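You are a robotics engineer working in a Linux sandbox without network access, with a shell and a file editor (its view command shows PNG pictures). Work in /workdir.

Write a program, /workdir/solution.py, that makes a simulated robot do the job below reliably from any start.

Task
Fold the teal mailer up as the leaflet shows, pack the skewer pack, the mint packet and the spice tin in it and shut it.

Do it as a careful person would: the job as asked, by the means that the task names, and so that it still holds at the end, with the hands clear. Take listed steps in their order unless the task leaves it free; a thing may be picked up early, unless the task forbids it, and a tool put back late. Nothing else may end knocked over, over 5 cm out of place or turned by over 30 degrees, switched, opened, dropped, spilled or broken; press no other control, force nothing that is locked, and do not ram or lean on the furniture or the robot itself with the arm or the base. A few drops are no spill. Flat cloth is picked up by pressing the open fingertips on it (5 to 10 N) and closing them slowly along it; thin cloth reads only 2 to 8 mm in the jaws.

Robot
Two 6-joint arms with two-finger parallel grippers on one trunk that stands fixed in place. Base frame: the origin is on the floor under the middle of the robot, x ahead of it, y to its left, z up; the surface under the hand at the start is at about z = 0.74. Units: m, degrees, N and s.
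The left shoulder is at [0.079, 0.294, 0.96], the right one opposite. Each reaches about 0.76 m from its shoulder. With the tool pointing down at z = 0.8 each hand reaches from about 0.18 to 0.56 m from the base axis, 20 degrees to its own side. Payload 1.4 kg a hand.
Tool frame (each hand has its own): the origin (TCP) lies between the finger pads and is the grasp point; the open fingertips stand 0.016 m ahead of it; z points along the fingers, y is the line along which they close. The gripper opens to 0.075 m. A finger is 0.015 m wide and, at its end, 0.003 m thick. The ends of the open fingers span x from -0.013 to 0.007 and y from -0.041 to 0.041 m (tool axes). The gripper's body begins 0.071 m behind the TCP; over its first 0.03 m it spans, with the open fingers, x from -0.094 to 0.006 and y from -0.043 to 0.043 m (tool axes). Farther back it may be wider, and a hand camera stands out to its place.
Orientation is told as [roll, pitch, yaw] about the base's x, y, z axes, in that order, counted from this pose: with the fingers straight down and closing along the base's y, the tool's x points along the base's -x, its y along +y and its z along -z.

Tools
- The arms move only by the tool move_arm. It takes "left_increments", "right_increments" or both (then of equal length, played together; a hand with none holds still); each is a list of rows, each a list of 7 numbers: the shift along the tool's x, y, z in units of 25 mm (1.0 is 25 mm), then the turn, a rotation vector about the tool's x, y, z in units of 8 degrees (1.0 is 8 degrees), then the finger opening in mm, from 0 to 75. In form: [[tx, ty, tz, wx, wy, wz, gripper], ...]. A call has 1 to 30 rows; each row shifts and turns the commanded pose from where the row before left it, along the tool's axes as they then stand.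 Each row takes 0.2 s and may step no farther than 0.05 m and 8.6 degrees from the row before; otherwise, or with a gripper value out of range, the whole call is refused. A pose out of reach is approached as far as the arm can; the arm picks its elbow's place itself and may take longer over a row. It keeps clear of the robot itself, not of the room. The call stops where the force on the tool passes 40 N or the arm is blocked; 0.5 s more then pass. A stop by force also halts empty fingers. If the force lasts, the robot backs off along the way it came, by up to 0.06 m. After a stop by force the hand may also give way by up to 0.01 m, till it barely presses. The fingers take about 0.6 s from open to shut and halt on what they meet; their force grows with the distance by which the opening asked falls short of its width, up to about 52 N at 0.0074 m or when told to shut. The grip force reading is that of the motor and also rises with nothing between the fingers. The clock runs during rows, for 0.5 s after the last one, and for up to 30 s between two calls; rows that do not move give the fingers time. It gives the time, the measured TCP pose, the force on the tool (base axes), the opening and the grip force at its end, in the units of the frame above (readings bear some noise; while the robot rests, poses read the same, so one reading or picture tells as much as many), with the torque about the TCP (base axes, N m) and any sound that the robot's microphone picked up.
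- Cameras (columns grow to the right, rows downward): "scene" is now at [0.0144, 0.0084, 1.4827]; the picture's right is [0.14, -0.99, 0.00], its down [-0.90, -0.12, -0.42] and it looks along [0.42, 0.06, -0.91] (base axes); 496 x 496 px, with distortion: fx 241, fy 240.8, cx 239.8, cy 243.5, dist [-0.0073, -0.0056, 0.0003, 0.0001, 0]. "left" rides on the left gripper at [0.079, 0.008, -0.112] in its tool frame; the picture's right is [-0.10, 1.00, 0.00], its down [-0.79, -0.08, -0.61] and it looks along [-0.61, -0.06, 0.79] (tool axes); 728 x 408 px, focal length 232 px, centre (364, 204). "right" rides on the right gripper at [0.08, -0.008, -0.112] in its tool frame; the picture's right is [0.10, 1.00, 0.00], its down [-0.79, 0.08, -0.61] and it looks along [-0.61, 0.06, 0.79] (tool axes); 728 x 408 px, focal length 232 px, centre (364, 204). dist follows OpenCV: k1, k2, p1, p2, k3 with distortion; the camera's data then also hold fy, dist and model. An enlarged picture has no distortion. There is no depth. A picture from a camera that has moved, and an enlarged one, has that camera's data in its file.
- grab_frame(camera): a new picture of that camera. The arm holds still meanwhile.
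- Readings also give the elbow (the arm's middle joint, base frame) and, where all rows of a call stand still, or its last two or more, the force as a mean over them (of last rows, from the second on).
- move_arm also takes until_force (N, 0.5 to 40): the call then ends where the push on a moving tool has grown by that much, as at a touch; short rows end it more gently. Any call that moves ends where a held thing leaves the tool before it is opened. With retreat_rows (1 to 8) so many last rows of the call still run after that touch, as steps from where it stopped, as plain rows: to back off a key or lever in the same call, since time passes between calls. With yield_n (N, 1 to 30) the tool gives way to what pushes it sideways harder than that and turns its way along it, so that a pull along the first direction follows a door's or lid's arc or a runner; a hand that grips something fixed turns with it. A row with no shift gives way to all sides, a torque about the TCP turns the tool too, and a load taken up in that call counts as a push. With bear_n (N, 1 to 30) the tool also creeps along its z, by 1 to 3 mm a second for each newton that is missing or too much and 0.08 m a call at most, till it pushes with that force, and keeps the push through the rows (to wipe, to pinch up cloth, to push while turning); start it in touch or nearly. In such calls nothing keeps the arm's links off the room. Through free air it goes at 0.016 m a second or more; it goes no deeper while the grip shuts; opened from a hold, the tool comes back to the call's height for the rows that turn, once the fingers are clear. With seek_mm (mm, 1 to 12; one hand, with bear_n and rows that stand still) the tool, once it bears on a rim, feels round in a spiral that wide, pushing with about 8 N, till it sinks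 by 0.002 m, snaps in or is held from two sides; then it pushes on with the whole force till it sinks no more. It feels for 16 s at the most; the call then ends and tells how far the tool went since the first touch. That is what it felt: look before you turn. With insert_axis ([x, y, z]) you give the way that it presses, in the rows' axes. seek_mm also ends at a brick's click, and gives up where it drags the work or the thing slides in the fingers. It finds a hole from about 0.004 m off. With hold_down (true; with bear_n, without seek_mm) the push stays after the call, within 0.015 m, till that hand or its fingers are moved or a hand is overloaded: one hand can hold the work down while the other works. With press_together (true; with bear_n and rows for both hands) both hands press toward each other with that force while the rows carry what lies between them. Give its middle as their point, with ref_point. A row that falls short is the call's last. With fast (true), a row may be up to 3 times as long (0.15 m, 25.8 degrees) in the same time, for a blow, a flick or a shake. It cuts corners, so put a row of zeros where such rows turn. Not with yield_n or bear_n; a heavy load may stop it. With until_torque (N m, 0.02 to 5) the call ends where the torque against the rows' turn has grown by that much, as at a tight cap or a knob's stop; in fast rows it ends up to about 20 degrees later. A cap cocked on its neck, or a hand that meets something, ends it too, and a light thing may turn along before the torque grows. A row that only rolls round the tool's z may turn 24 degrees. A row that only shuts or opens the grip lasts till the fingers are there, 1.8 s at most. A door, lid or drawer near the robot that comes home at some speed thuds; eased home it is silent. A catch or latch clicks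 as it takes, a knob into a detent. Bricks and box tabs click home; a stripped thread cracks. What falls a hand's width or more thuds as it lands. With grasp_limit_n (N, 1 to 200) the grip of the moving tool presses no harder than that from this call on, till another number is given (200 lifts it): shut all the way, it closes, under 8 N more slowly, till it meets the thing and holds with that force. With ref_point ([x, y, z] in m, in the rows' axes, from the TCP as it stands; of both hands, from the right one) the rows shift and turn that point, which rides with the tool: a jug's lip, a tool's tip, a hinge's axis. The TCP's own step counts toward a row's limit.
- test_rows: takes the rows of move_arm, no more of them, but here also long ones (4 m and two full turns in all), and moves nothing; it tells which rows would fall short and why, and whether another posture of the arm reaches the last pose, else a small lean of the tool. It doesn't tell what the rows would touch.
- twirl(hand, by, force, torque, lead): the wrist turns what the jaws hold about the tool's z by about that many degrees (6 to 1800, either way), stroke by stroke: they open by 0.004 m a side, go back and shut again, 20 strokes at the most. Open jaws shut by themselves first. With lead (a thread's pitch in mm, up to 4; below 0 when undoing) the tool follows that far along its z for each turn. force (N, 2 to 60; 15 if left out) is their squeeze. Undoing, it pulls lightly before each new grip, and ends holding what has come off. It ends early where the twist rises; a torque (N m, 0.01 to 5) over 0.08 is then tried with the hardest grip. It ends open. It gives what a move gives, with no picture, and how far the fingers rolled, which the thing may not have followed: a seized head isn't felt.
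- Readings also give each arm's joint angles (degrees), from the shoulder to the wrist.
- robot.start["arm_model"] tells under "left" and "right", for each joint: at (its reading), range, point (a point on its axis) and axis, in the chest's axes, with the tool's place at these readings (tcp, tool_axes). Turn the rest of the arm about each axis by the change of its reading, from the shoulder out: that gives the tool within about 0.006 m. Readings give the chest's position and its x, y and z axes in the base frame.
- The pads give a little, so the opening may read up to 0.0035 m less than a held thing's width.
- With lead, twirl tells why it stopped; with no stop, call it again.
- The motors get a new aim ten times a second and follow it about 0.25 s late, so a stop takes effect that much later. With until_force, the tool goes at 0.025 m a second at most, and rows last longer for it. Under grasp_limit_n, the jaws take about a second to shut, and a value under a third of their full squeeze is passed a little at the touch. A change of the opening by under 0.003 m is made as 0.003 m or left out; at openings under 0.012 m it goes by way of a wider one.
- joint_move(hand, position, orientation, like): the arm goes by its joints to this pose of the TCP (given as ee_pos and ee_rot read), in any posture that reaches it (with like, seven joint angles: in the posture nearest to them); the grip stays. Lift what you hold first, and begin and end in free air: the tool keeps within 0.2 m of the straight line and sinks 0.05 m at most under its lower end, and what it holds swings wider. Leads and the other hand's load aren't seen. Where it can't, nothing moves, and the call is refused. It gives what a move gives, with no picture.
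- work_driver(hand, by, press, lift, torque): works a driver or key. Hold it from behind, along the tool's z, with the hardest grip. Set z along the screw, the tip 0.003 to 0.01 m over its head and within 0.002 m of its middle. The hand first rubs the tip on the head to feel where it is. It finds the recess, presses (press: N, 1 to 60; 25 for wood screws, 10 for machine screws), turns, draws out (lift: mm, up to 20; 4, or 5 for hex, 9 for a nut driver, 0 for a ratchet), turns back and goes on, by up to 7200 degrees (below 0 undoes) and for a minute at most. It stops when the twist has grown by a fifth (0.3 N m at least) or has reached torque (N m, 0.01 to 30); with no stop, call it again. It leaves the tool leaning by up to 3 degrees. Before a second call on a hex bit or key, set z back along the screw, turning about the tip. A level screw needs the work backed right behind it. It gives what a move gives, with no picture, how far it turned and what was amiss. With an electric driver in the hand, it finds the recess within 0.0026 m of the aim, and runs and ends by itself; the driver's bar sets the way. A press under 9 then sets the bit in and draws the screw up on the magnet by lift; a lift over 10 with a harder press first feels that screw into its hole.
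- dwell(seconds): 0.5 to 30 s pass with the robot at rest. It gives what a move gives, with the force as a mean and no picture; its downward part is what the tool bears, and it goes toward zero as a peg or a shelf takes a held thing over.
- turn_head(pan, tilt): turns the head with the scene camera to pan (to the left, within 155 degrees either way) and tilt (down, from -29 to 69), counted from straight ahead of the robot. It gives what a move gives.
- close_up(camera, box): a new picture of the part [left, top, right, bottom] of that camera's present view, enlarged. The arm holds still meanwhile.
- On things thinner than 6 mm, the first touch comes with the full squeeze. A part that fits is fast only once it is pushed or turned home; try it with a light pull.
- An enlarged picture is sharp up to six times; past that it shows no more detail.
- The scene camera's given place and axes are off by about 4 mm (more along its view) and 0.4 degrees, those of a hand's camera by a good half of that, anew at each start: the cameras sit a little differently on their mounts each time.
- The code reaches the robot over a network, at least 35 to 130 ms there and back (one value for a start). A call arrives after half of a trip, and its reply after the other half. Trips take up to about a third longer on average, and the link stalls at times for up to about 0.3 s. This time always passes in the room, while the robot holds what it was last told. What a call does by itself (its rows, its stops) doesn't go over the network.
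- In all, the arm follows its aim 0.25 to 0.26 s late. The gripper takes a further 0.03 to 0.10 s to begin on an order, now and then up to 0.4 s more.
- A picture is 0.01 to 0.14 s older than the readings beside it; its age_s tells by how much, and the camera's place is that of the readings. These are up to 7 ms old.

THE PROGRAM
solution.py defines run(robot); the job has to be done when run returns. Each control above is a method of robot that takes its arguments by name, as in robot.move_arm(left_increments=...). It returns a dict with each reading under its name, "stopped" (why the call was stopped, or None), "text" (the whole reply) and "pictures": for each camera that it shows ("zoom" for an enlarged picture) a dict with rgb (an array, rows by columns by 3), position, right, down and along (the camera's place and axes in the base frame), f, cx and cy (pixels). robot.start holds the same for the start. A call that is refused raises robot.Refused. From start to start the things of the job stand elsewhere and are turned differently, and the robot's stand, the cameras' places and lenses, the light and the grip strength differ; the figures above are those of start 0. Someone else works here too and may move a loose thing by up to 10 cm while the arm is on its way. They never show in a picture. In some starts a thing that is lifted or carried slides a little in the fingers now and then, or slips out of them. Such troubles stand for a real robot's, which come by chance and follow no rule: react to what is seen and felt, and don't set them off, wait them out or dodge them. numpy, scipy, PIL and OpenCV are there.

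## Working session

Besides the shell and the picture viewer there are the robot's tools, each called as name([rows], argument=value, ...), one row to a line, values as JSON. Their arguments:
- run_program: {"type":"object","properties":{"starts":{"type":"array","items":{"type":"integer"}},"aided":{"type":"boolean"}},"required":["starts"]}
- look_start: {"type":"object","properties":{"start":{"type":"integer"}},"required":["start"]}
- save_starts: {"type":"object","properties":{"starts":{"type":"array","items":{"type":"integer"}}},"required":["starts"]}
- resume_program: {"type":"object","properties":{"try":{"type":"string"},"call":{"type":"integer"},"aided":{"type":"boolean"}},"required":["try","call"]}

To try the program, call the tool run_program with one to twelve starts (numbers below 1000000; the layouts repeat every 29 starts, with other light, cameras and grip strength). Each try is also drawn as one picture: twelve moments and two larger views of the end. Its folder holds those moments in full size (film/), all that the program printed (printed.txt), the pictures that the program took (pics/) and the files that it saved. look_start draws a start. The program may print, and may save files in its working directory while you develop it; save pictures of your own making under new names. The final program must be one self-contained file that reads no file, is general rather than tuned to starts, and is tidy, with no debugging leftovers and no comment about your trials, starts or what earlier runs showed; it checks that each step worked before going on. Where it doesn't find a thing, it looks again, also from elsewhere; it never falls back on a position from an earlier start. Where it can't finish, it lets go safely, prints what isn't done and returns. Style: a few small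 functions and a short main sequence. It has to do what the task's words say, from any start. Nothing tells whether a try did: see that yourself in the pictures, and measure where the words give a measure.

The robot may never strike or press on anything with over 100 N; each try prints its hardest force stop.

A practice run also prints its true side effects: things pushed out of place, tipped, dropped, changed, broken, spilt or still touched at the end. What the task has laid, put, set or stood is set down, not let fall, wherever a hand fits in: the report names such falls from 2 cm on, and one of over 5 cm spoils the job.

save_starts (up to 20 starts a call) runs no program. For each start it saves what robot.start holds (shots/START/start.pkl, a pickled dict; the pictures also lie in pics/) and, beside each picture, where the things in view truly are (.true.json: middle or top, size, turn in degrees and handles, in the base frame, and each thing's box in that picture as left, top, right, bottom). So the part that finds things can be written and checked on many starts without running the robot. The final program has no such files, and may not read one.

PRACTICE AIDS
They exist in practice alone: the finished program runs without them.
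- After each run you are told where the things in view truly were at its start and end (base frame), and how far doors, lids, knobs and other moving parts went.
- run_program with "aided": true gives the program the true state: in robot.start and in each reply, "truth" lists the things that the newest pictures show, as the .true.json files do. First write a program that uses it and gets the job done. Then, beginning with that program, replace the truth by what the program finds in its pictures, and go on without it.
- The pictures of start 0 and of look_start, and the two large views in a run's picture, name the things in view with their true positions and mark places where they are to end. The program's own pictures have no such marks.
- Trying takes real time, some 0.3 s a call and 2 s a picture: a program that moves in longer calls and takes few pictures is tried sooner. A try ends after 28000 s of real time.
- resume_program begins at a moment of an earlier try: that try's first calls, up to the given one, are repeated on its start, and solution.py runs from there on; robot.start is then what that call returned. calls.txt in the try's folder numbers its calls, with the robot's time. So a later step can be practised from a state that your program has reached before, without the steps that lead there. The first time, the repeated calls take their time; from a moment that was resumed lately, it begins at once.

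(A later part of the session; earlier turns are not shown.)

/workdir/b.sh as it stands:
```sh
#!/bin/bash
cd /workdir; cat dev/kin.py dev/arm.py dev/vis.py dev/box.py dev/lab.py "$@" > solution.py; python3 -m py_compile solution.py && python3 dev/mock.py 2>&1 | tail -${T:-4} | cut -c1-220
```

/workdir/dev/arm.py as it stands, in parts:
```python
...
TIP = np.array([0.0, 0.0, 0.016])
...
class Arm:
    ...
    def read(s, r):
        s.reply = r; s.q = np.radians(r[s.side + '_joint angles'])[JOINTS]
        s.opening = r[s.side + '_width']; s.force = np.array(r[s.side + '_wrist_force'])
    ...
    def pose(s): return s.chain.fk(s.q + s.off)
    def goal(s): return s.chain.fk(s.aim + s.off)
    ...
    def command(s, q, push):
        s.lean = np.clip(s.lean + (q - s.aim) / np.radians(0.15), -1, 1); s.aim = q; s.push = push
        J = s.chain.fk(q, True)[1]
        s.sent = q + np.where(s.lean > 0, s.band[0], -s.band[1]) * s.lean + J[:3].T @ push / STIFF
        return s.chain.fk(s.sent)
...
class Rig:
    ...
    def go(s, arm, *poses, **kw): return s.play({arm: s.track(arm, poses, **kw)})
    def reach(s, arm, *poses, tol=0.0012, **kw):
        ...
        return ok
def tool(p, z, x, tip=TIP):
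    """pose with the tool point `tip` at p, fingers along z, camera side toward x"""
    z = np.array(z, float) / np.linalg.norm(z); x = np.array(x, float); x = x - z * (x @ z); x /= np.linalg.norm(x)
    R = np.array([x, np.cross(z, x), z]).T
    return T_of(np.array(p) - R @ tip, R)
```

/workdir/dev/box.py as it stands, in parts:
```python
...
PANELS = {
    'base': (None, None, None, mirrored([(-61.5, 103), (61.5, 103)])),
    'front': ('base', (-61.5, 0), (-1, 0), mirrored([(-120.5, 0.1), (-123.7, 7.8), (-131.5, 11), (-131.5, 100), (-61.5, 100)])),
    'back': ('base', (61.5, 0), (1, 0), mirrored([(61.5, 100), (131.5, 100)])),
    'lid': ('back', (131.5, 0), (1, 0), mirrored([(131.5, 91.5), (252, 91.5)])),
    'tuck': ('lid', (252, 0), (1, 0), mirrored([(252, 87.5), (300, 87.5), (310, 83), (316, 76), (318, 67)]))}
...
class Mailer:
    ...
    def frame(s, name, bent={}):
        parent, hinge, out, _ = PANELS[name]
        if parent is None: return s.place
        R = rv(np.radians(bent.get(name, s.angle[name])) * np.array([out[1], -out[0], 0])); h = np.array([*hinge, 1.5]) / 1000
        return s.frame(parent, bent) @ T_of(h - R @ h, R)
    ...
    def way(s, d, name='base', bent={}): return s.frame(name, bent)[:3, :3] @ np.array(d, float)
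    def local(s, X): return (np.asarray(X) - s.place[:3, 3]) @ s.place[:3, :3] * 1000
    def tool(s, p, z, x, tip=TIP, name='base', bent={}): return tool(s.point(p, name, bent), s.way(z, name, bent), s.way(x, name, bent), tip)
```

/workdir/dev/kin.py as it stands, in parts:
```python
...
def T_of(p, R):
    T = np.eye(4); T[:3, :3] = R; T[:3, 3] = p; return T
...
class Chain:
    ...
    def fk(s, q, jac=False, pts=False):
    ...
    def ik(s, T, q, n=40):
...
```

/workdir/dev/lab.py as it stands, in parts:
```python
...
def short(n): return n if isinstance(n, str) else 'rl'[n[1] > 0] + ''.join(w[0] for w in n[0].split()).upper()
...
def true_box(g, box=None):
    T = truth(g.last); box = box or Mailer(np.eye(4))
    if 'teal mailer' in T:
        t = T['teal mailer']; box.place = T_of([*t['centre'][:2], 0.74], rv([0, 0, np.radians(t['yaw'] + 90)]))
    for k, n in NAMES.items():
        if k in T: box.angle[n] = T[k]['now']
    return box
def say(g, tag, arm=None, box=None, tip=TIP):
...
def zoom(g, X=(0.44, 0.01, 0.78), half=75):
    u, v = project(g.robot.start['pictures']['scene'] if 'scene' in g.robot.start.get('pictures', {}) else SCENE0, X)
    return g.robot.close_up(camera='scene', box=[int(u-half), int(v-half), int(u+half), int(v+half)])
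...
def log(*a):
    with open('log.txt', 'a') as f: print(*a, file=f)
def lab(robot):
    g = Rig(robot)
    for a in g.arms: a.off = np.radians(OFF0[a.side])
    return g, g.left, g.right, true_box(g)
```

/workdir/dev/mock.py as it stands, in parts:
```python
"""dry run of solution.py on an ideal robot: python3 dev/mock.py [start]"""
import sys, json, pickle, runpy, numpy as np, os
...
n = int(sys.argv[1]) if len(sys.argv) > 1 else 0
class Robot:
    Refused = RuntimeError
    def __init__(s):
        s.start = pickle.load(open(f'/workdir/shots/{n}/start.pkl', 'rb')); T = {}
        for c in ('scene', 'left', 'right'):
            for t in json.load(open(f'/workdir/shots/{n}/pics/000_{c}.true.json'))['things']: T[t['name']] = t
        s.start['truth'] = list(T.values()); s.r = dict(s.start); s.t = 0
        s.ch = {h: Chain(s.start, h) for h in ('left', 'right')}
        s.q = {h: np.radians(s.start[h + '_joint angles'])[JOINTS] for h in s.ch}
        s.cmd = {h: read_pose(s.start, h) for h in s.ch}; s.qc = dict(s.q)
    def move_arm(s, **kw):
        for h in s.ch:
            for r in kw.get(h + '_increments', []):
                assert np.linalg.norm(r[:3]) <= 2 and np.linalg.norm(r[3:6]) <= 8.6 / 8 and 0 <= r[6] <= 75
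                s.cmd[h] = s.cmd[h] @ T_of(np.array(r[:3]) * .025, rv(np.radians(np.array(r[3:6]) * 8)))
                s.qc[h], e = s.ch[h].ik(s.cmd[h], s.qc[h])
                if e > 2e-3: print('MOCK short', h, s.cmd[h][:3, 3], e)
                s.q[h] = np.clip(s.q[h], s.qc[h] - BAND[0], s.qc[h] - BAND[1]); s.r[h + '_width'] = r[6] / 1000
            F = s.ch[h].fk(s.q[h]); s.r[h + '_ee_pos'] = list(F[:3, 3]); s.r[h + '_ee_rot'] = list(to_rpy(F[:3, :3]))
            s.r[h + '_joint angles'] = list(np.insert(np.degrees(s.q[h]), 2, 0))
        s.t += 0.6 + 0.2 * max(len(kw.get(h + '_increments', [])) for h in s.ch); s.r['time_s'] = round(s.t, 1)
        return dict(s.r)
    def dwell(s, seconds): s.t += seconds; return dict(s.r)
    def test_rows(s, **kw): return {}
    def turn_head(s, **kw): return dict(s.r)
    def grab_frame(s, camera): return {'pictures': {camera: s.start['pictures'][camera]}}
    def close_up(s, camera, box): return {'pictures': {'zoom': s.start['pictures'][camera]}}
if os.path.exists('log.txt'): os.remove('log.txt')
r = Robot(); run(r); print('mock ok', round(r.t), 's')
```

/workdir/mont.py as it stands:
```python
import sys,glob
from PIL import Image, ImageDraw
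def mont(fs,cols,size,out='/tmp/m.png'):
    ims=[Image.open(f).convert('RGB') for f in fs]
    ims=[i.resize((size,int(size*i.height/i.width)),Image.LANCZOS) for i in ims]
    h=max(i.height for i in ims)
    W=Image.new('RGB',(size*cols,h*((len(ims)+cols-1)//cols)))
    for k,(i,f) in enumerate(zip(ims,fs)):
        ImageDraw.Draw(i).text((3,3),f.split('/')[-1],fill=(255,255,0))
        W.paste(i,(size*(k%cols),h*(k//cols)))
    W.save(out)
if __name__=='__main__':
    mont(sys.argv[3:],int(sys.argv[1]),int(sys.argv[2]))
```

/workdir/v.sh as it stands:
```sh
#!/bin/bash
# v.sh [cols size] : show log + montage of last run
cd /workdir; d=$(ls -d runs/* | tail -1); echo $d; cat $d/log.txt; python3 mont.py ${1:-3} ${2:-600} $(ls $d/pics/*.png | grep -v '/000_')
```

```bash
cd /workdir; cat > dev/geo.py <<'E'
"""offline surface points of arm and hand"""
from scipy.spatial import cKDTree
def _boxpts(lo, hi, n=12):
    g = [np.linspace(a, b, max(2, int(abs(b - a) / n) + 2)) for a, b in zip(lo, hi)]
    P = np.stack(np.meshgrid(*g, indexing='ij'), -1).reshape(-1, 3)
    return P[((P == lo) | (P == hi)).any(1)]
def _cyl(a, b, r, n=12):
    a, b = np.array(a, float), np.array(b, float); d = (b - a) / np.linalg.norm(b - a); e = np.cross(d, [.3, .5, .8]); e /= np.linalg.norm(e); f = np.cross(d, e)
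    t = np.linspace(0, 1, int(np.linalg.norm(b - a) / n) + 2); w = np.linspace(0, 2 * np.pi, max(5, int(6.3 * r / n)), endpoint=False)
    ring = np.outer(np.cos(w), e) + np.outer(np.sin(w), f)
    return np.vstack([a + (b - a) * k + r * ring for k in t] + [a + r / 2 * ring, b + r / 2 * ring])
_Z = np.arange(16, -56, -3.); _X = np.interp(-_Z, [-16, 0, 20, 32, 44], [-6, -22, -43, -58, -94]); _Y = np.interp(-_Z, [-16, 0, 20, 42, 55], [3, 7, 14, 25, 27])
FINGER = np.array([(x, y, z) for z, x0, y0 in zip(_Z, _X, _Y) for x in np.linspace(x0, 6, max(3, int((6 - x0) / 7))) for y in (0, y0)])
BODY = np.vstack([_boxpts([-94, -45, -85], [6, 45, -56]), _cyl([-44, 0, -85], [-44, 0, -196], 29), _boxpts([-92, -15, -105], [-72, 15, -85])])
def hand_pts(w, sign=1):
    cam = np.vstack([_cyl([-15, 0, -125], [80, 8 * sign, -125], 6), _boxpts([78, 8 * sign - 13, -133], [104, 8 * sign + 13, -106])])
    return {'finger': np.vstack([FINGER + [0, w / 2, 0], FINGER * [1, -1, 1] - [0, w / 2, 0]]) / 1000, 'body': BODY / 1000, 'cam': cam / 1000}
LINKS = {1: _cyl([80, 0, 960], [80, 0, 1224], 42, 20), 2: np.vstack([_cyl([80, 0, 1224], [20, 0, 1280], 38, 20), _cyl([20, 0, 1280], [20, 0, 1469], 32, 15), _cyl([20, -35, 1469], [20, 35, 1469], 32)]),
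         3: np.vstack([_cyl([20, 0, 1469], [-45, 0, 1500], 25), _cyl([-19, 0, 1543], [-80, 0, 1543], 30)])}
def arm_pts(ch, q, w, sign):
    out = {}; T = ch.fk(q)
    for k, P in hand_pts(w, sign).items(): out[k] = P @ T[:3, :3].T + T[:3, 3]
    for j, P in LINKS.items():
        D = ch.fk(np.r_[q[:j + 1], np.zeros(5 - j)]) @ np.linalg.inv(ch.fk(np.zeros(6)))
        out[f'l{j}'] = (P / 1000 + [0, 0.3 * sign, 0]) @ D[:3, :3].T + D[:3, 3]
    return out
def gap(A, B):
    ka = np.concatenate([[k] * len(v) for k, v in A.items()]); kb = np.concatenate([[k] * len(v) for k, v in B.items()])
    d, i = cKDTree(np.vstack(list(A.values()))).query(np.vstack(list(B.values())), distance_upper_bound=0.15); j = d.argmin()
    return (d[j], ka[i[j]], kb[j]) if np.isfinite(d[j]) else (0.15, '', '')
E
cat > dev/an10.py <<'E'
import sys,re; sys.path.insert(0,'dev')
from kin import *
exec(open('dev/geo.py').read())
s=pickle.load(open('shots/0/start.pkl','rb')); CL,CR=Chain(s,'left'),Chain(s,'right')
D=pickle.load(open('runs/016_start0/log.pkl','rb')); bad=[]; good=[]
for Ls,Rs,w,r in D:
    m=re.findall(r'\(row (\d+)',r['text']); k=min(map(int,m)) if m else 30
    ql,qr=CL.at,CR.at
    for i in (0,1,k): ql=CL.ik(Ls[i],ql)[0]; qr=CR.ik(Rs[i],qr)[0]
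    g=gap(arm_pts(CL,ql,w,1),arm_pts(CR,qr,w,-1)); (bad if m else good).append((round(g[0]*1000),str(g[1]),str(g[2])))
print(sorted(bad)); print(sorted(good)[:30])
E
python3 dev/an10.py
```

```text
[(0, 'body', 'finger'), (0, 'body', 'finger'), (0, 'finger', 'finger'), (0, 'finger', 'l3'), (1, 'body', 'body'), (1, 'body', 'body'), (1, 'body', 'body'), (1, 'body', 'finger'), (1, 'body', 'finger'), (1, 'body', 'finger'), (1, 'body', 'finger'), (1, 'cam', 'body'), (1, 'cam', 'finger'), (1, 'finger', 'body'), (1, 'finger', 'body'), (1, 'finger', 'body'), (1, 'finger', 'body'), (1, 'finger', 'finger'), (1, 'finger', 'finger'), (1, 'finger', 'finger'), (1, 'finger', 'finger'), (1, 'finger', 'finger'), (1, 'finger', 'finger'), (1, 'finger', 'finger'), (1, 'finger', 'finger'), (1, 'finger', 'finger'), (1, 'finger', 'finger'), (1, 'finger', 'finger'), (1, 'finger', 'finger'), (1, 'finger', 'finger'), (1, 'finger', 'finger'), (1, 'finger', 'finger'), (1, 'l3', 'body'), (1, 'l3', 'body'), (2, 'body', 'body'), (2, 'body', 'cam'), (2, 'body', 'cam'), (2, 'body', 'finger'), (2, 'cam', 'body'), (2, 'cam', 'cam'), (2, 'finger', 'body'), (2, 'finger', 'body'), (2, 'finger', 'body'), (2, 'finger', 'finger'), (2, 'l3', 'cam'), (2, 'l3', 'l3'), (2, 'l3', 'l3'), (2, 'l3', 'l3'), (3, 'body', 'cam'), (3, 'cam', 'finger'), (3, 'finger', 'body'), (3, 'finger', 'body'), (3, 'l3', 'l2'), (4, 'finger', 'body'), (4, 'l2', 'l3'), (4, 'l3', 'l2'), (4, 'l3', 'l2'), (4, 'l3', 'l3'), (5, 'body', 'body'), (6, 'body', 'l3'), (8, 'l3', 'l2'), (18, 'body', 'body')]
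[(0, 'body', 'finger'), (0, 'finger', 'body'), (0, 'finger', 'body'), (0, 'finger', 'body'), (0, 'finger', 'body'), (0, 'finger', 'body'), (0, 'finger', 'finger'), (0, 'finger', 'finger'), (1, 'body', 'body'), (1, 'body', 'body'), (1, 'body', 'body'), (1, 'body', 'body'), (1, 'body', 'body'), (1, 'body', 'body'), (1, 'body', 'cam'), (1, 'body', 'cam'), (1, 'body', 'cam'), (1, 'body', 'cam'), (1, 'body', 'cam'), (1, 'body', 'cam'), (1, 'body', 'cam'), (1, 'body', 'finger'), (1, 'body', 'finger'), (1, 'body', 'finger'), (1, 'body', 'finger'), (1, 'body', 'finger'), (1, 'body', 'finger'), (1, 'body', 'finger'), (1, 'body', 'finger'), (1, 'body', 'finger')]
```

```bash
cd /workdir; cat > dev/an11.py <<'E'
import sys,re; sys.path.insert(0,'dev')
from kin import *
np.set_printoptions(precision=2,suppress=True,linewidth=200)
s,D=pickle.load(open('runs/012_start0/log.pkl','rb')); c=Chain(s,'right'); K=np.array([80.,80,80,10,10,10])
for q,sent,r in D[::2]:
    T,J=c.fk(q,True); w=np.r_[r['right_wrist_force'],r['right_wrist_torque']]
    est=q-J.T@w/K
    print(np.degrees(sent-q), np.degrees(est-sent), (c.fk(est)[:3,3]-c.fk(sent)[:3,3])*1000)
print([k for k in r])
E
python3 dev/an11.py
```

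```text
[-0.49  1.77  1.25 -2.93  1.12  0.63] [ 0.18 -0.27 -1.01 -2.34  0.27 -0.13] [16.38  9.09  1.21]
[ -1.06   2.    -0.14 -12.75   4.78  -0.07] [ 0.46  0.05 -0.2   0.36 -0.83 -0.07] [-2.41  4.05  0.27]
[ 0.24  2.38  0.68 -9.41 -3.61  2.06] [ 0.19  0.05  0.02  2.1   0.69 -0.51] [-7.25 -5.96  0.33]
[-0.39  3.86  2.12 -6.27  2.14  0.45] [ 0.17 -0.   -0.29  0.3  -0.4   0.45] [-0.13  2.46  0.74]
[-0.15  2.57  1.01  0.37  1.8  -0.91] [ 0.18  0.11  0.77  3.24  0.41 -0.03] [-19.28   3.89  -4.97]
[-0.11  3.38  0.08 -6.6   3.11 -1.74] [ 0.23 -0.36  0.21  0.94  0.37 -0.14] [-3.7   1.32  0.46]
[ 1.5   4.61  2.51  3.83 -2.18  0.25] [ 0.19 -0.64 -0.51 -1.29  0.28  0.17] [11.53 -1.33  5.2 ]
[-0.15  5.97  2.96  3.67  5.27 -1.6 ] [ 0.17 -0.28 -0.33 -1.48  0.39  0.36] [ 9.73 -1.77  2.35]
[-0.08  2.79  0.76 -3.75  1.42 -1.61] [ 0.2  -0.83 -0.69 -5.45  1.16 -0.42] [ 24.84 -12.81  -3.04]
[  0.13   3.34  -0.27 -14.89   1.51  -2.86] [ 0.02 -0.75 -0.61 -4.48  1.55 -0.71] [ 21.7  -13.84   1.8 ]
[ 1.55  4.62  1.96 -4.57 -0.19 -1.32] [-0.32 -0.98 -0.73 -3.59  1.66 -0.43] [ 18.02 -14.08  -1.4 ]
[  0.12   5.49   1.71 -10.97   7.02  -3.37] [ 0.06 -0.2   0.36 -0.12  2.22 -0.96] [-3.51 -5.37 -2.02]
['stopped', 'text', 'time_s', 'left_ee_pos', 'left_ee_rot', 'left_wrist_force', 'left_mean force', 'left_wrist_torque', 'left_width', 'left_gripper_force', 'left_joint angles', 'left_elbow', 'right_ee_pos', 'right_ee_rot', 'right_wrist_force', 'right_mean force', 'right_wrist_torque', 'right_width', 'right_gripper_force', 'right_joint angles', 'right_elbow', "right joints allow a turn about the tool's z of", 'chest position', 'chest axes', 'head pan, tilt', 'pictures']
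```

```bash
cd /workdir; python3 - <<'E'
s=open('dev/mock.py').read()
s=s.replace("class Robot:","""exec(open('/workdir/dev/geo.py').read())
_play = Rig.play; worst = {}
def _check(g, state):
    P = {a: arm_pts(a.chain, q + a.off, w, a.sign) for a, (q, w) in state.items()}
    f = sys._getframe(2)
    while f.f_code.co_name in ('go', 'reach', 'play', 'both', '<listcomp>'): f = f.f_back
    key = f'{f.f_code.co_name}:{f.f_lineno}<{f.f_back.f_lineno}'
    def note(kind, d, lim, what):
        if d < lim and d < worst.get((key, kind), (9,))[0]: worst[key, kind] = (d, what)
    d, a, b = gap(*P.values()); note('arms', d, 0.02, f'{a}-{b}')
    for a, parts in P.items():
        for k, X in parts.items():
            if k == 'finger': X = X.reshape(2, len(FINGER), 3)[:, FINGER[:, 2] < -10].reshape(-1, 3)
            if k != 'l1': note('table', X[:, 2].min() - 0.74, 0.008, a.side + ' ' + k)
            low = X[(X[:, 2] < 0.92) & (abs(X[:, 1]) < 0.4)]
            if len(low) and k != 'l1': note('trunk', low[:, 0].min() - 0.15, 0.01, a.side + ' ' + k)
            box = getattr(g, 'box', None)
            if box is not None and k in ('body', 'cam', 'l3', 'finger'):
                for nme, (_, _, _, poly) in PANELS.items():
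                    F = box.frame(nme); Y = (X - F[:3, 3]) @ F[:3, :3] * 1000; Y = Y[abs(Y[:, 2] - 1.5) < 7]
                    for y in Y:
                        if cv2.pointPolygonTest(np.array(poly, 'f4'), (float(y[0]), float(y[1])), False) > 0: note('hit ' + short(nme), abs(y[2] - 1.5) / 1000, 0.005, a.side + ' ' + k)
def play(g, tracks, **kw):
    n = max(map(len, tracks.values()))
    for i in sorted({*range(0, n, 2), n - 1}):
        _check(g, {a: tracks[a][min(i, len(tracks[a]) - 1)][:2] if a in tracks else (a.aim, a.width) for a in g.arms})
    return _play(g, tracks, **kw)
Rig.play = play
class Robot:""")
s=s.replace("r = Robot(); run(r); print(","""r = Robot()
try: run(r)
finally:
    for (k, kind), (d, what) in worst.items(): print(k, kind, round(d * 1000), what)
print(""")
open('dev/mock.py','w').write(s)
E
sed -i 's/tail -${T:-4}/tail -${T:-25}/' b.sh
cat > dev/e8.py <<'E'
def hold(g, arm, box, u, v, z, x, force=6):
    g.go(arm, box.tool((u, v, 60), z, x), width=0)
    g.reach(arm, box.tool((u, v, 8), z, x), step=0.015)
    g.go(arm, box.tool((u, v, 1), z, x), step=0.004)
    g.go(arm, arm.goal(), push=[0, 0, -force]); say(g, 'hold', arm, box)
def run(robot):
    g, L, R, box = lab(robot)
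    def Z(tilt): t = np.radians(tilt); return [np.sin(t), 0.35, -np.cos(t)]
    X = [0, -1, 0]; W = 40; V = 25
    lo = np.array([0.006, W / 2000, 0.016]); lo[1] *= -np.sign(box.tool((0, 0, 0), Z(15), X)[0, 1])
    g.go(R, box.tool((-140, -100, 120), Z(15), X, lo), width=W)
    hold(g, L, box, 30, V, [0.15, -0.6, -0.8], [0, 1, 0]); true_box(g, box)
    at = lambda s, h, t=15: box.tool((-131.5 + s, V, h), Z(t), X, lo)
    g.go(R, at(-6, 40))
    g.reach(R, at(-6, 7)); say(g, 'above', R, box, lo)
    for h in (4, 2, 0, -2, -4):
        g.go(R, at(-6, h), step=0.004); say(g, f'down {h}', R, box, lo)
    robot.close_up(camera='right', box=[270, 130, 450, 230])
    for s in (0, 6, 12):
        g.go(R, at(s, -2), step=0.004); say(g, f'in {s}', R, box, lo)
    robot.close_up(camera='right', box=[270, 130, 450, 230])
    for h in (-1, 0, 1, 2, 4):
        g.go(R, at(12, h), step=0.004); say(g, f'rise {h}', R, box, lo)
    def arc(a, r, tilt, tip=lo, v=V): t = np.radians(a); return box.tool((-61.5 - r*np.cos(t), v, r*np.sin(t)), Z(tilt), X, tip)
    for a in (15, 30, 45, 60):
        g.go(R, arc(a, 58, 15 + a*0.3), step=0.006); say(g, f'up {a}', R, box, lo)
    robot.close_up(camera='right', box=[200, 60, 520, 380])
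    g.go(R, arc(60, 95, 35), step=0.015); say(g, 'away', R, box, lo)
    g.go(R, arc(45, 105, 25, TIP, -60), arc(15, 85, 25, TIP, -60), width=0)
    for top in (70, 90, 105, 120, 135):
        g.go(R, *[arc(a, 50, 35, TIP, -60) for a in range(30, top + 1, 5)], step=0.012); say(g, f'fold {top}', R, box)
        if top in (120,): zoom(g)
        g.go(R, *[arc(a, 50, 35, TIP, -60) for a in range(top, 29, -15)], step=0.02); say(g, f'released', R, box)
    zoom(g)
E
time ./b.sh dev/e8.py
```

```text
run:244<63 arms 14 l2-l3
run:247<63 arms 13 l2-l3
run:250<63 arms 14 l2-l3
run:255<63 arms 15 body-finger
run:257<63 arms 15 body-finger
mock ok 61 s
real	0m1.091s
user	0m1.206s
sys	0m0.046s
```

run_program(starts=[0], aided=true)

```text
start 0: the program ran to its end; ended at 68 s after 49 calls; force stops 0; side effects: kit box is still touched; picture: runs/017_start0/film.png
truly, at the start (base frame, m): teal mailer middle [0.424, 0.016, 0.741], turned -90.0 degrees; skewer pack middle [0.3, -0.295, 0.748], turned -112.0 degrees; teal mailer inside top [0.428, 0.016, 0.743], turned -90.0 degrees; mint packet middle [0.284, 0.262, 0.748], turned -157.0 degrees; spice tin middle [0.228, 0.411, 0.748], turned -64.0 degrees; teal mailer left front ear middle [0.329, 0.144, 0.741], turned to -0.0 degrees (shut 90.0, open 0.0); teal mailer front wall middle [0.327, 0.017, 0.741], turned to 0.0 degrees (shut 90.0, open 0.0); teal mailer right front ear middle [0.327, -0.111, 0.741], turned to -0.0 degrees (shut 90.0, open 0.0); teal mailer left wall top middle [0.425, 0.194, 0.741], turned to 0.0 degrees (shut 90.0, open 0.0); teal mailer left inner wall middle [0.425, 0.232, 0.741], turned to 0.0 degrees (shut 90.0, open 0.0); teal mailer left outer wall middle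 [0.425, 0.155, 0.741], turned to 0.0 degrees (shut 90.0, open 0.0); teal mailer right outer wall middle [0.423, -0.123, 0.741], turned to 0.0 degrees (shut 90.0, open 0.0); teal mailer right wall top middle [0.423, -0.162, 0.741], turned to 0.0 degrees (shut 90.0, open 0.0); teal mailer left back ear middle [0.52, 0.143, 0.741], turned to 0.0 degrees (shut 90.0, open 0.0); teal mailer right inner wall middle [0.422, -0.2, 0.741], turned to 0.0 degrees (shut 90.0, open 0.0); teal mailer right back ear middle [0.519, -0.112, 0.741], turned to 0.0 degrees (shut 90.0, open 0.0)
truly, at the end (base frame, m): teal mailer middle [0.428, 0.011, 0.741], turned -90.0 degrees; skewer pack middle [0.3, -0.295, 0.748], turned -112.0 degrees; teal mailer inside top [0.432, 0.011, 0.743], turned -90.0 degrees; mint packet middle [0.284, 0.262, 0.748], turned -157.0 degrees; spice tin middle [0.228, 0.411, 0.748], turned -64.0 degrees; teal mailer front wall middle [0.331, 0.011, 0.742], turned to 0.9 degrees (shut 90.0, open 0.0); teal mailer back wall middle [0.525, 0.011, 0.742], turned to 0.0 degrees (shut 90.0, open 0.0); teal mailer right front ear middle [0.332, -0.117, 0.742], turned to -0.0 degrees (shut 90.0, open 0.0); teal mailer left outer wall middle [0.428, 0.15, 0.741], turned to 0.0 degrees (shut 90.0, open 0.0); teal mailer left back ear middle [0.524, 0.138, 0.742], turned to 0.0 degrees (shut 90.0, open 0.0); teal mailer right outer wall middle [0.428, -0.128, 0.741], turned to 0.0 degrees (shut 90.0, open 0.0); teal mailer left wall top middle [0.428, 0.189, 0.742], turned to -0.0 degrees (shut 90.0, open 0.0); teal mailer left front ear middle [0.333, 0.139, 0.742], turned to -0.0 degrees (shut 90.0, open 0.0); teal mailer lid middle [0.621, 0.011, 0.742], turned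 to -0.0 degrees (shut 90.0, open 0.0); teal mailer right wall top middle [0.428, -0.167, 0.742], turned to -0.0 degrees (shut 90.0, open 0.0); teal mailer right back ear middle [0.524, -0.117, 0.742], turned to 0.0 degrees (shut 90.0, open 0.0)
truly, parts that move: teal mailer left front ear turns from 90 (shut) to 0 (open) degrees: -0 at the start, -0 to -0 on the way, -0 at the end; teal mailer front wall turns from 90 (shut) to 0 (open) degrees: 0 at the start, 0 to 1.2 on the way, 0.9 at the end; teal mailer right front ear turns from 90 (shut) to 0 (open) degrees: -0 at the start, -0 to -0 on the way, -0 at the end; teal mailer left wall top turns from 90 (shut) to 0 (open) degrees: 0 at the start, 0 to 0 on the way, -0 at the end; teal mailer left inner wall turns from 90 (shut) to 0 (open) degrees: 0 at the start, 0 to 0 on the way, -0 at the end; teal mailer left outer wall turns from 90 (shut) to 0 (open) degrees: 0 at the start, 0 to 0 on the way, 0 at the end; teal mailer right outer wall turns from 90 (shut) to 0 (open) degrees: 0 at the start, 0 to 0 on the way, 0 at the end; teal mailer right wall top turns from 90 (shut) to 0 (open) degrees: 0 at the start, 0 to 0 on the way, -0 at the end
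```

```bash
cd /workdir; ./v.sh 3 400
```

```text
runs/017_start0
[14] hold: [0.425, 0.013, 0.741] -90.0 t0  | tip [34.1 21.5  9. ] err [ 4.1 -3.5  8. ] F [-1.   2.1 14.3] w 0.0 
[20] above: [0.426, 0.013, 0.741] -90.0 t0  | tip [-137.4   23.7    6.7] err [ 0.1 -1.3 -0.3] F [-1.  -0.5  3.7] w 40.0 
[21] down 4: [0.426, 0.013, 0.741] -90.0 t0  | tip [-136.7   24.6    5.7] err [ 0.8 -0.4  1.7] F [-1.5 -0.8  3.4] w 40.0 
[22] down 2: [0.426, 0.013, 0.741] -90.0 t0  | tip [-136.6   24.7    4. ] err [ 0.9 -0.2  2. ] F [-1.  -0.9  5.7] w 40.0 
[22] down 0: [0.426, 0.013, 0.741] -90.0 t0  | tip [-136.6   24.7    4. ] err [ 0.9 -0.2  4. ] F [-1.9 -0.7  6. ] w 40.0 
[23] down -2: [0.426, 0.013, 0.741] -90.0 t0  | tip [-136.4   25.1    4.1] err [1.1 0.1 6.1] F [-1.8 -2.3  8.8] w 40.0 
[24] down -4: [0.426, 0.013, 0.741] -90.0 t0  | tip [-136.4   25.1    4.1] err [1.1 0.1 8.1] F [-2.1 -2.7  8.5] w 39.8 
[25] in 0: [0.426, 0.013, 0.741] -90.0 t0  | tip [-136.    24.6    3.7] err [-4.5 -0.4  5.7] F [-6.9 -7.4  6.2] w 40.0 
[26] in 6: [0.426, 0.013, 0.741] -90.0 t0  | tip [-135.2   24.4    3.7] err [-9.7 -0.6  5.7] F [-7.4 -8.   6.3] w 40.0 
[27] in 12: [0.426, 0.013, 0.741] -90.0 t0  | tip [-134.9   24.7    3.5] err [-15.4  -0.3   5.5] F [-9.2 -6.3  8. ] w 40.3 
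[28] rise -1: [0.426, 0.013, 0.741] -90.0 t0  | tip [-134.    24.5    4.2] err [-14.5  -0.5   5.2] F [-7.4 -6.   5. ] w 40.3 
[29] rise 0: [0.426, 0.012, 0.741] -90.0 t0  | tip [-130.8   25.5    5.8] err [-11.3   0.5   5.8] F [-4.1 -3.1  0.3] w 40.3 
[30] rise 1: [0.426, 0.012, 0.741] -90.0 t0  | tip [-130.6   25.9    6.5] err [-11.1   0.9   5.5] F [-4.9 -2.1 -1.3] w 40.3 
[30] rise 2: [0.426, 0.012, 0.741] -90.0 t0  | tip [-130.6   25.9    6.5] err [-11.1   0.9   4.5] F [-4.3 -2.4 -1.3] w 40.3 
[31] rise 4: [0.426, 0.012, 0.741] -90.0 t0  | tip [-130.6   25.9    6.5] err [-11.1   0.9   2.5] F [-4.9 -2.  -1.9] w 40.3 
[32] up 15: [0.426, 0.012, 0.741] -90.0 t0 front=1 | tip [-131.3   25.1    6.7] err [-13.8   0.1  -8.3] F [ 2.6  7.1 -4.3] w 40.3 
[34] up 30: [0.428, 0.011, 0.741] -90.0 t0 front=1 | tip [-112.8   27.6   27.2] err [-1.1  2.6 -1.8] F [ 3.4  6.9 -2.9] w 40.0 
[35] up 45: [0.428, 0.011, 0.741] -90.0 t0 front=1 | tip [-101.2   25.    37.6] err [ 1.3  0.  -3.4] F [ 4.3  5.9 -2.7] w 40.0 
[36] up 60: [0.428, 0.011, 0.741] -90.0 t0 front=1 | tip [-89.5  25.   47.6] err [ 1.  -0.  -2.7] F [ 4.4  7.  -2.3] w 40.0 
[37] away: [0.428, 0.011, 0.741] -90.0 t0 front=1 | tip [-107.3   27.3   82.5] err [1.7 2.3 0.2] F [ 4.   5.3 -2.2] w 40.0 
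[42] fold 70: [0.428, 0.011, 0.741] -90.0 t0 front=1 | tip [-79.2 -57.6  46.8] err [-0.6  2.4 -0.2] F [-1.9  0.6 -5.9] w 0.0 
[44] released: [0.428, 0.011, 0.741] -90.0 t0 front=1 | tip [-102.2  -62.    29.3] err [-2.4 -2.  -2.9] F [ 1.5 -0.4  3.8] w 0.0 
[47] fold 90: [0.428, 0.011, 0.741] -90.0 t0 front=1 | tip [-62.2 -57.   50.7] err [-0.7  3.   0.7] F [-6.2 -4.5  2.1] w 0.0 
[48] released: [0.428, 0.011, 0.741] -90.0 t0 front=1 | tip [-105.9  -62.3   21.6] err [-1.1 -2.3 -3.4] F [1.6 0.  3. ] w 0.0 
[52] fold 105: [0.428, 0.011, 0.741] -90.0 t0 front=1 | tip [-50.9 -59.5  47. ] err [-2.3  0.5 -1.3] F [-4.8 -4.5  2.9] w 0.0 
[54] released: [0.428, 0.011, 0.741] -90.0 t0 front=1 | tip [-107.4  -62.9   21.1] err [-2.6 -2.9 -3.9] F [1.7 0.2 3. ] w 0.0 
[58] fold 120: [0.428, 0.011, 0.741] -90.0 t0 front=1 | tip [-38.2 -56.7  43.5] err [-1.7  3.3  0.2] F [-5.7 -3.7  2.9] w 0.0 
[61] released: [0.428, 0.011, 0.741] -90.0 t0 front=1 | tip [-107.3  -62.3   21.5] err [-2.5 -2.3 -3.5] F [ 0.7 -0.4  5.1] w 0.0 
[66] fold 135: [0.428, 0.011, 0.741] -90.0 t0 front=1 | tip [-27.4 -56.8  35.9] err [-1.3  3.2  0.6] F [-5.4 -4.4  3.7] w 0.0 
[68] released: [0.428, 0.011, 0.741] -90.0 t0 front=1 | tip [-107.1  -62.9   21.3] err [-2.3 -2.9 -3.7] F [1.3 0.  4.3] w 0.0 
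```

View /tmp/m.png

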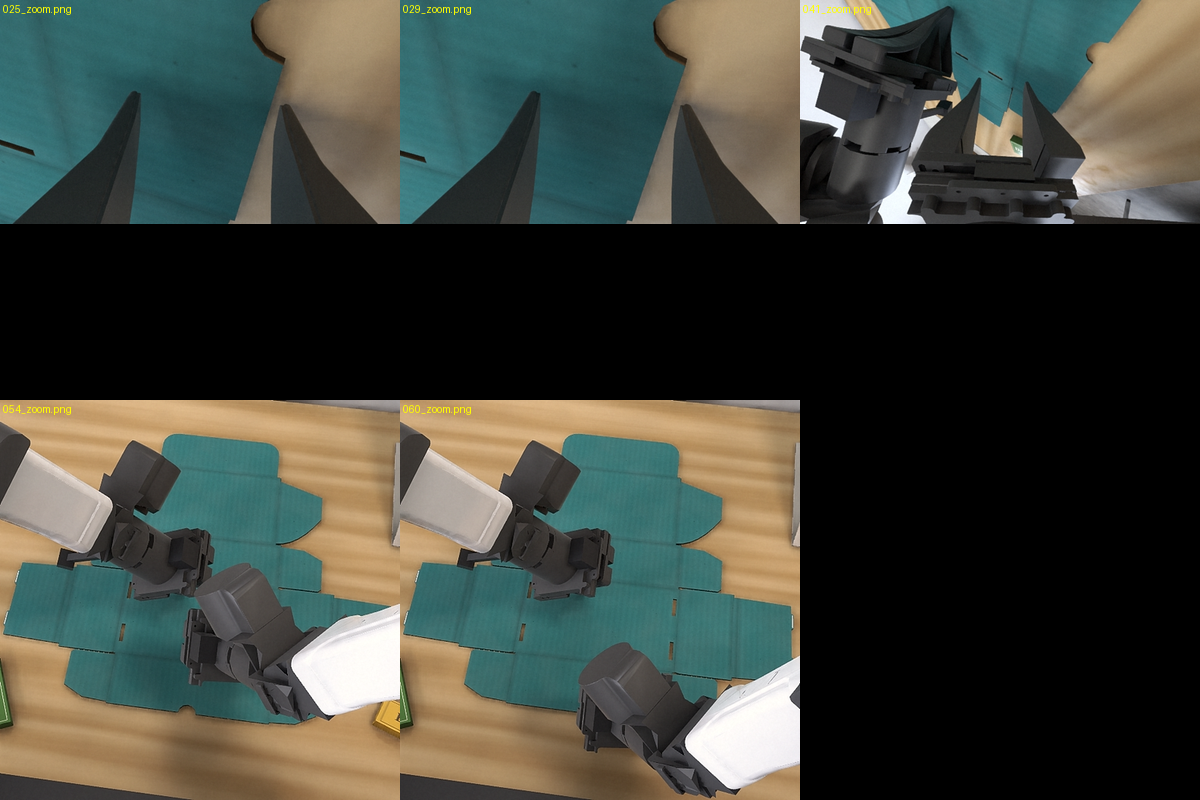

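```bash
cd /workdir; python3 - <<'E'
s=open('dev/arm.py').read()
s=s.replace("(q - s.aim) / np.radians(0.15)","(q - s.aim) / np.radians(0.05)")
s=s.replace("def tool(p, z, x","""    def touch(s, arm, tip=TIP, depth=0.02, step=0.001):
        \"\"\"lower the hand by small steps till it stops following\"\"\"
        height = lambda T: (T[:3, :3] @ tip + T[:3, 3])[2]
        trail = [height(arm.pose())]
        for _ in range(int(depth / step)):
            s.go(arm, shifted(arm.goal(), [0, 0, -step])); trail.append(height(arm.pose()))
            if len(trail) > 2 and trail[-3] - trail[-1] < 0.4 * step and trail[-1] - height(arm.goal()) > 2 * step:
                log('touch', (np.array(trail) - 0.74) * 1000, 'aim', round((height(arm.goal()) - 0.74) * 1000, 1))
                arm.aim = arm.q.copy(); return True
        return False
def shifted(T, d): return T_of(T[:3, 3] + d, T[:3, :3])
def tool(p, z, x""")
open('dev/arm.py','w').write(s)
E
cat > dev/e8.py <<'E'
def hold(g, arm, box, u, v, z, x, force=7):
    g.go(arm, box.tool((u, v, 60), z, x), width=0)
    g.reach(arm, box.tool((u, v, 13), z, x), step=0.015)
    g.touch(arm, step=0.0015)
    g.go(arm, arm.goal(), push=[0, 0, -force]); say(g, 'hold', arm, box)
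def run(robot):
    g, L, R, box = lab(robot)
    def Z(tilt): t = np.radians(tilt); return [np.sin(t), 0.35, -np.cos(t)]
    X = [0, -1, 0]; W = 55; V = 22
    lo = np.array([0.006, W / 2000, 0.016]); lo[1] *= -np.sign(box.tool((0, 0, 0), Z(15), X)[0, 1])
    g.go(R, box.tool((-140, -100, 120), Z(15), X, lo), width=W)
    hold(g, L, box, 40, V + 10, [0.1, -0.6, -0.8], [0, 1, 0]); true_box(g, box)
    def arc(a, r, tilt, tip=lo, v=V, dz=0): t = np.radians(a); return box.tool((-61.5 - r*np.cos(t), v, r*np.sin(t) + dz), Z(tilt), X, tip)
    for k, F in enumerate((2, 3, 4, 3)):
        at = lambda s, h, t=7: box.tool((-131.5 + s, V, h), Z(t), X, lo)
        g.go(R, at(-8, 25))
        g.reach(R, at(-5, 8)); say(g, 'above', R, box, lo)
        g.touch(R, lo); say(g, 'down', R, box, lo)
        h = box.local(R.pose()[:3, 3] + R.pose()[:3, :3] @ lo)[2]
        g.go(R, at(0, h), push=box.way([F, 0, 0]), step=0.003); say(g, f'in {F}', R, box, lo)
        if k == 0: robot.close_up(camera='right', box=[340, 130, 460, 220])
        for a in (4, 8, 14) + (30, 45, 60) * (k == 3):
            t = np.radians(a)
            g.go(R, arc(a, 70, 7 + a*0.45, dz=h), step=0.005, push=box.way([F*np.cos(t), 0, F*np.sin(t)])); say(g, f'up {a}', R, box, lo)
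        g.go(R, arc(a, 85, 7 + a*0.45, dz=h), step=0.015); say(g, 'away', R, box, lo); true_box(g, box)
    g.go(R, arc(45, 105, 25, TIP, -60), arc(15, 85, 25, TIP, -60), width=0)
    if box.angle['front'] < 20: return
    for top in (70, 90, 105, 120, 135):
        g.go(R, *[arc(a, 50, 35, TIP, -60) for a in range(30, top + 1, 5)], step=0.012); say(g, f'fold {top}', R, box)
        if top in (120,): zoom(g)
        g.go(R, *[arc(a, 50, 35, TIP, -60) for a in range(top, 29, -15)], step=0.02); say(g, f'released', R, box)
    zoom(g)
E
python3 - <<'E'
s=open('/workdir/dev/mock.py').read()
s=s.replace("Rig.play = play","Rig.play = play\nRig.touch = lambda g, arm, tip=TIP, **k: g.go(arm, shifted(arm.goal(), [0, 0, 0.742 - (arm.goal()[:3, :3] @ tip + arm.goal()[:3, 3])[2]]))")
open('/workdir/dev/mock.py','w').write(s)
E
./b.sh dev/e8.py
```

```text
mock ok 48 s
```

run_program(starts=[0], aided=true)

```text
start 0: the program ran to its end; ended at 78 s after 79 calls; force stops 0; side effects: kit box is still touched; picture: runs/018_start0/film.png
truly, at the start (base frame, m): teal mailer middle [0.424, 0.016, 0.741], turned -90.0 degrees; skewer pack middle [0.3, -0.295, 0.748], turned -112.0 degrees; teal mailer inside top [0.428, 0.016, 0.743], turned -90.0 degrees; mint packet middle [0.284, 0.262, 0.748], turned -157.0 degrees; spice tin middle [0.228, 0.411, 0.748], turned -64.0 degrees; teal mailer left front ear middle [0.329, 0.144, 0.741], turned to -0.0 degrees (shut 90.0, open 0.0); teal mailer front wall middle [0.327, 0.017, 0.741], turned to 0.0 degrees (shut 90.0, open 0.0); teal mailer right front ear middle [0.327, -0.111, 0.741], turned to -0.0 degrees (shut 90.0, open 0.0); teal mailer left wall top middle [0.425, 0.194, 0.741], turned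 to 0.0 degrees (shut 90.0, open 0.0); teal mailer left inner wall middle [0.425, 0.232, 0.741], turned to 0.0 degrees (shut 90.0, open 0.0); teal mailer left outer wall middle [0.425, 0.155, 0.741], turned to 0.0 degrees (shut 90.0, open 0.0); teal mailer right outer wall middle [0.423, -0.123, 0.741], turned to 0.0 degrees (shut 90.0, open 0.0); teal mailer right wall top middle [0.423, -0.162, 0.741], turned to 0.0 degrees (shut 90.0, open 0.0); teal mailer left back ear middle [0.52, 0.143, 0.741], turned to 0.0 degrees (shut 90.0, open 0.0); teal mailer right inner wall middle [0.422, -0.2, 0.741], turned to 0.0 degrees (shut 90.0, open 0.0); teal mailer right back ear middle [0.519, -0.112, 0.741], turned to 0.0 degrees (shut 90.0, open 0.0)
truly, at the end (base frame, m): teal mailer middle [0.429, 0.014, 0.741], turned -89.0 degrees; skewer pack middle [0.3, -0.295, 0.748], turned -112.0 degrees; teal mailer inside top [0.433, 0.014, 0.743], turned -89.0 degrees; mint packet middle [0.284, 0.262, 0.748], turned -157.0 degrees; spice tin middle [0.228, 0.411, 0.748], turned -64.0 degrees; teal mailer back wall middle [0.526, 0.016, 0.741], turned to 0.0 degrees (shut 90.0, open 0.0); teal mailer right front ear middle [0.336, -0.115, 0.742], turned to -0.0 degrees (shut 90.0, open 0.0); teal mailer front wall middle [0.333, 0.012, 0.742], turned to 0.7 degrees (shut 90.0, open 0.0); teal mailer left back ear middle [0.523, 0.143, 0.742], turned to 0.0 degrees (shut 90.0, open 0.0); teal mailer left outer wall middle [0.427, 0.153, 0.742], turned to 0.0 degrees (shut 90.0, open 0.0); teal mailer left wall top middle [0.426, 0.192, 0.742], turned to -0.0 degrees (shut 90.0, open 0.0); teal mailer lid middle [0.622, 0.017, 0.742], turned to -0.0 degrees (shut 90.0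, open 0.0); teal mailer left front ear middle [0.331, 0.14, 0.742], turned to -0.0 degrees (shut 90.0, open 0.0); teal mailer right outer wall middle [0.432, -0.125, 0.742], turned to 0.0 degrees (shut 90.0, open 0.0); teal mailer left lid wing middle [0.62, 0.136, 0.741], turned to 0.0 degrees (shut 90.0, open 0.0); teal mailer right back ear middle [0.527, -0.112, 0.742], turned to 0.0 degrees (shut 90.0, open 0.0)
truly, parts that move: teal mailer left front ear turns from 90 (shut) to 0 (open) degrees: -0 at the start, -0 to -0 on the way, -0 at the end; teal mailer front wall turns from 90 (shut) to 0 (open) degrees: 0 at the start, 0 to 3.4 on the way, 0.7 at the end; teal mailer right front ear turns from 90 (shut) to 0 (open) degrees: -0 at the start, -0 to -0 on the way, -0 at the end; teal mailer left wall top turns from 90 (shut) to 0 (open) degrees: 0 at the start, 0 to 0 on the way, -0 at the end; teal mailer left inner wall turns from 90 (shut) to 0 (open) degrees: 0 at the start, 0 to 0 on the way, -0 at the end; teal mailer left outer wall turns from 90 (shut) to 0 (open) degrees: 0 at the start, 0 to 0 on the way, 0 at the end; teal mailer right outer wall turns from 90 (shut) to 0 (open) degrees: 0 at the start, 0 to 0 on the way, 0 at the end; teal mailer right wall top turns from 90 (shut) to 0 (open) degrees: 0 at the start, 0 to 0 on the way, 0 at the end
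```

```bash
cd /workdir; ./v.sh 3 400
```

```text
runs/018_start0
touch [13.5 11.2 10.6  9.8  9.8 10. ] aim 5.5
[16] hold: [0.424, 0.016, 0.741] -90.0 t0  | tip [41.  32.6  9.1] err [-0.5  1.3 -0.9] F [-0.7  2.3 10.9] w 0.0 
[22] above: [0.424, 0.016, 0.741] -90.0 t0  | tip [-135.5   23.8    9.5] err [1.  1.8 1.5] F [-4.8 -7.   2.2] w 55.0 
touch [ 9.5 10.3  9.6] aim 6.0
[23] down: [0.424, 0.016, 0.741] -90.0 t0  | tip [-134.2   26.7    9.6] err [0. 0. 0.] F [-0.6 -0.2  4.1] w 55.0 
[24] in 2: [0.424, 0.016, 0.741] -90.0 t0  | tip [-120.8   27.6   14.4] err [10.7  5.6  4.8] F [-4.6 -4.9  2.3] w 55.0 
[25] up 4: [0.424, 0.016, 0.741] -90.0 t0  | tip [-117.    23.7   14.9] err [14.3  1.7  0.4] F [ 6.   6.2 -2.3] w 55.0 
[26] up 8: [0.424, 0.016, 0.741] -90.0 t0  | tip [-116.1   25.4   21.2] err [14.7  3.4  1.9] F [ 6.2  7.1 -2.8] w 55.0 
[27] up 14: [0.424, 0.016, 0.741] -90.0 t0  | tip [-114.3   26.    30.1] err [15.1  4.   3.6] F [ 6.6  6.5 -1.9] w 55.0 
[28] away: [0.424, 0.016, 0.741] -90.0 t0  | tip [-137.6   25.4   29.6] err [ 6.4  3.4 -0.6] F [ 4.6  5.8 -2.9] w 55.0 
[31] above: [0.424, 0.016, 0.741] -90.0 t0  | tip [-136.7   22.5    7.5] err [-0.2  0.5 -0.5] F [-1.1 -2.3 -4.5] w 55.0 
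touch [7.5 7.1 7.2 6.7 6.6 4.6 4.6 3.9 3.9 3.2 3.3 3.3] aim -3.0
[40] down: [0.424, 0.016, 0.741] -90.0 t0  | tip [-136.9   23.8    3.3] err [0. 0. 0.] F [-1.  -1.5  7.4] w 55.0 
[41] in 3: [0.425, 0.016, 0.741] -90.0 t0 front=1 | tip [-131.7   22.7    5.2] err [-0.2  0.7  2. ] F [-9.9 -6.4  1.5] w 55.2 
[42] up 4: [0.425, 0.016, 0.741] -90.0 t0  | tip [-131.6   22.9    4.9] err [-0.2  0.9 -3.2] F [ 3.6  6.5 -3.7] w 55.2 
[43] up 8: [0.426, 0.015, 0.742] -90.0 t0 front=2 | tip [-130.1   21.7    8.4] err [ 0.7 -0.3 -4.6] F [ 3.7  6.8 -3.9] w 55.2 
[44] up 14: [0.427, 0.015, 0.741] -90.0 t0 front=1 | tip [-112.4   29.7   25.9] err [17.   7.7  5.7] F [ 4.1  5.9 -2.3] w 55.0 
[45] away: [0.427, 0.015, 0.741] -90.0 t0 front=1 | tip [-137.3   26.6   23.3] err [ 6.6  4.6 -0.5] F [ 4.   6.7 -3.4] w 55.0 
[48] above: [0.427, 0.015, 0.741] -90.0 t0 front=1 | tip [-137.    21.7    7.4] err [-0.5 -0.3 -0.6] F [-1.5 -1.4 -3.9] w 55.0 
touch [7.4 6.6 6.9 6.4 6.5 6.5] aim 3.0
[53] down: [0.427, 0.015, 0.741] -90.0 t0 front=1 | tip [-135.6   23.9    6.5] err [0. 0. 0.] F [0.1 1.  3. ] w 55.0 
[54] in 4: [0.427, 0.015, 0.741] -90.0 t0 front=1 | tip [-111.7   26.4   14.7] err [19.8  4.4  8.2] F [-4.3 -4.9  0.9] w 55.0 
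[55] up 4: [0.427, 0.015, 0.741] -90.0 t0 front=1 | tip [-104.    26.3   15.2] err [27.3  4.3  3.8] F [ 7.4  7.2 -3. ] w 55.0 
[56] up 8: [0.427, 0.015, 0.741] -90.0 t0 front=1 | tip [-102.4   27.7   21.9] err [28.5  5.7  5.7] F [ 6.1  6.3 -3.4] w 55.0 
[57] up 14: [0.427, 0.015, 0.741] -90.0 t0 front=1 | tip [-101.5   29.2   32.4] err [28.   7.2  8.9] F [ 6.3  6.1 -2.2] w 55.0 
[58] away: [0.427, 0.015, 0.741] -90.0 t0 front=1 | tip [-134.5   26.4   25.6] err [ 9.4  4.4 -1.5] F [ 4.6  5.9 -3.9] w 55.0 
[61] above: [0.427, 0.015, 0.741] -90.0 t0 front=1 | tip [-136.4   22.     9. ] err [0.1 0.  1. ] F [-6.2 -6.5  1.7] w 55.0 
touch [9.  7.4 7.2 3.8 3.2 3.2 3.2 3.2] aim 1.0
[66] down: [0.427, 0.015, 0.741] -90.0 t0 front=1 | tip [-137.1   22.5    3.2] err [0. 0. 0.] F [-2.7 -2.1  6. ] w 55.0 
[68] in 3: [0.428, 0.015, 0.741] -89.0 t0  | tip [-131.8   21.9    3.8] err [-0.3 -0.1  0.6] F [-9.6 -6.4  2.9] w 55.2 
[69] up 4: [0.428, 0.014, 0.741] -89.0 t0  | tip [-131.7   22.     5. ] err [-0.4 -0.  -3.1] F [ 4.   7.4 -3.8] w 55.2 
[70] up 8: [0.429, 0.014, 0.742] -89.0 t0 front=3 | tip [-131.    20.6    8. ] err [-0.2 -1.4 -4.9] F [ 4.4  6.7 -4.5] w 55.2 
[71] up 14: [0.429, 0.014, 0.741] -89.0 t0 front=1 | tip [-114.3   29.1   25.6] err [15.2  7.1  5.5] F [ 3.1  5.9 -1.4] w 55.0 
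[72] up 30: [0.429, 0.014, 0.741] -89.0 t0 front=1 | tip [-101.6   29.    46.9] err [20.5  7.   8.8] F [ 6.   6.8 -2.7] w 55.0 
[74] up 45: [0.429, 0.014, 0.741] -89.0 t0 front=1 | tip [-92.4  29.8  64. ] err [18.6  7.8 11.4] F [ 4.8  6.9 -2.8] w 55.0 
[75] up 60: [0.429, 0.014, 0.741] -89.0 t0 front=1 | tip [-81.3  29.5  76.3] err [15.2  7.5 12.5] F [ 4.8  7.  -1.4] w 55.0 
[76] away: [0.429, 0.014, 0.741] -89.0 t0 front=1 | tip [-98.   23.1  78.2] err [6.  1.1 1.4] F [ 4.8  6.4 -3.1] w 55.0 
```

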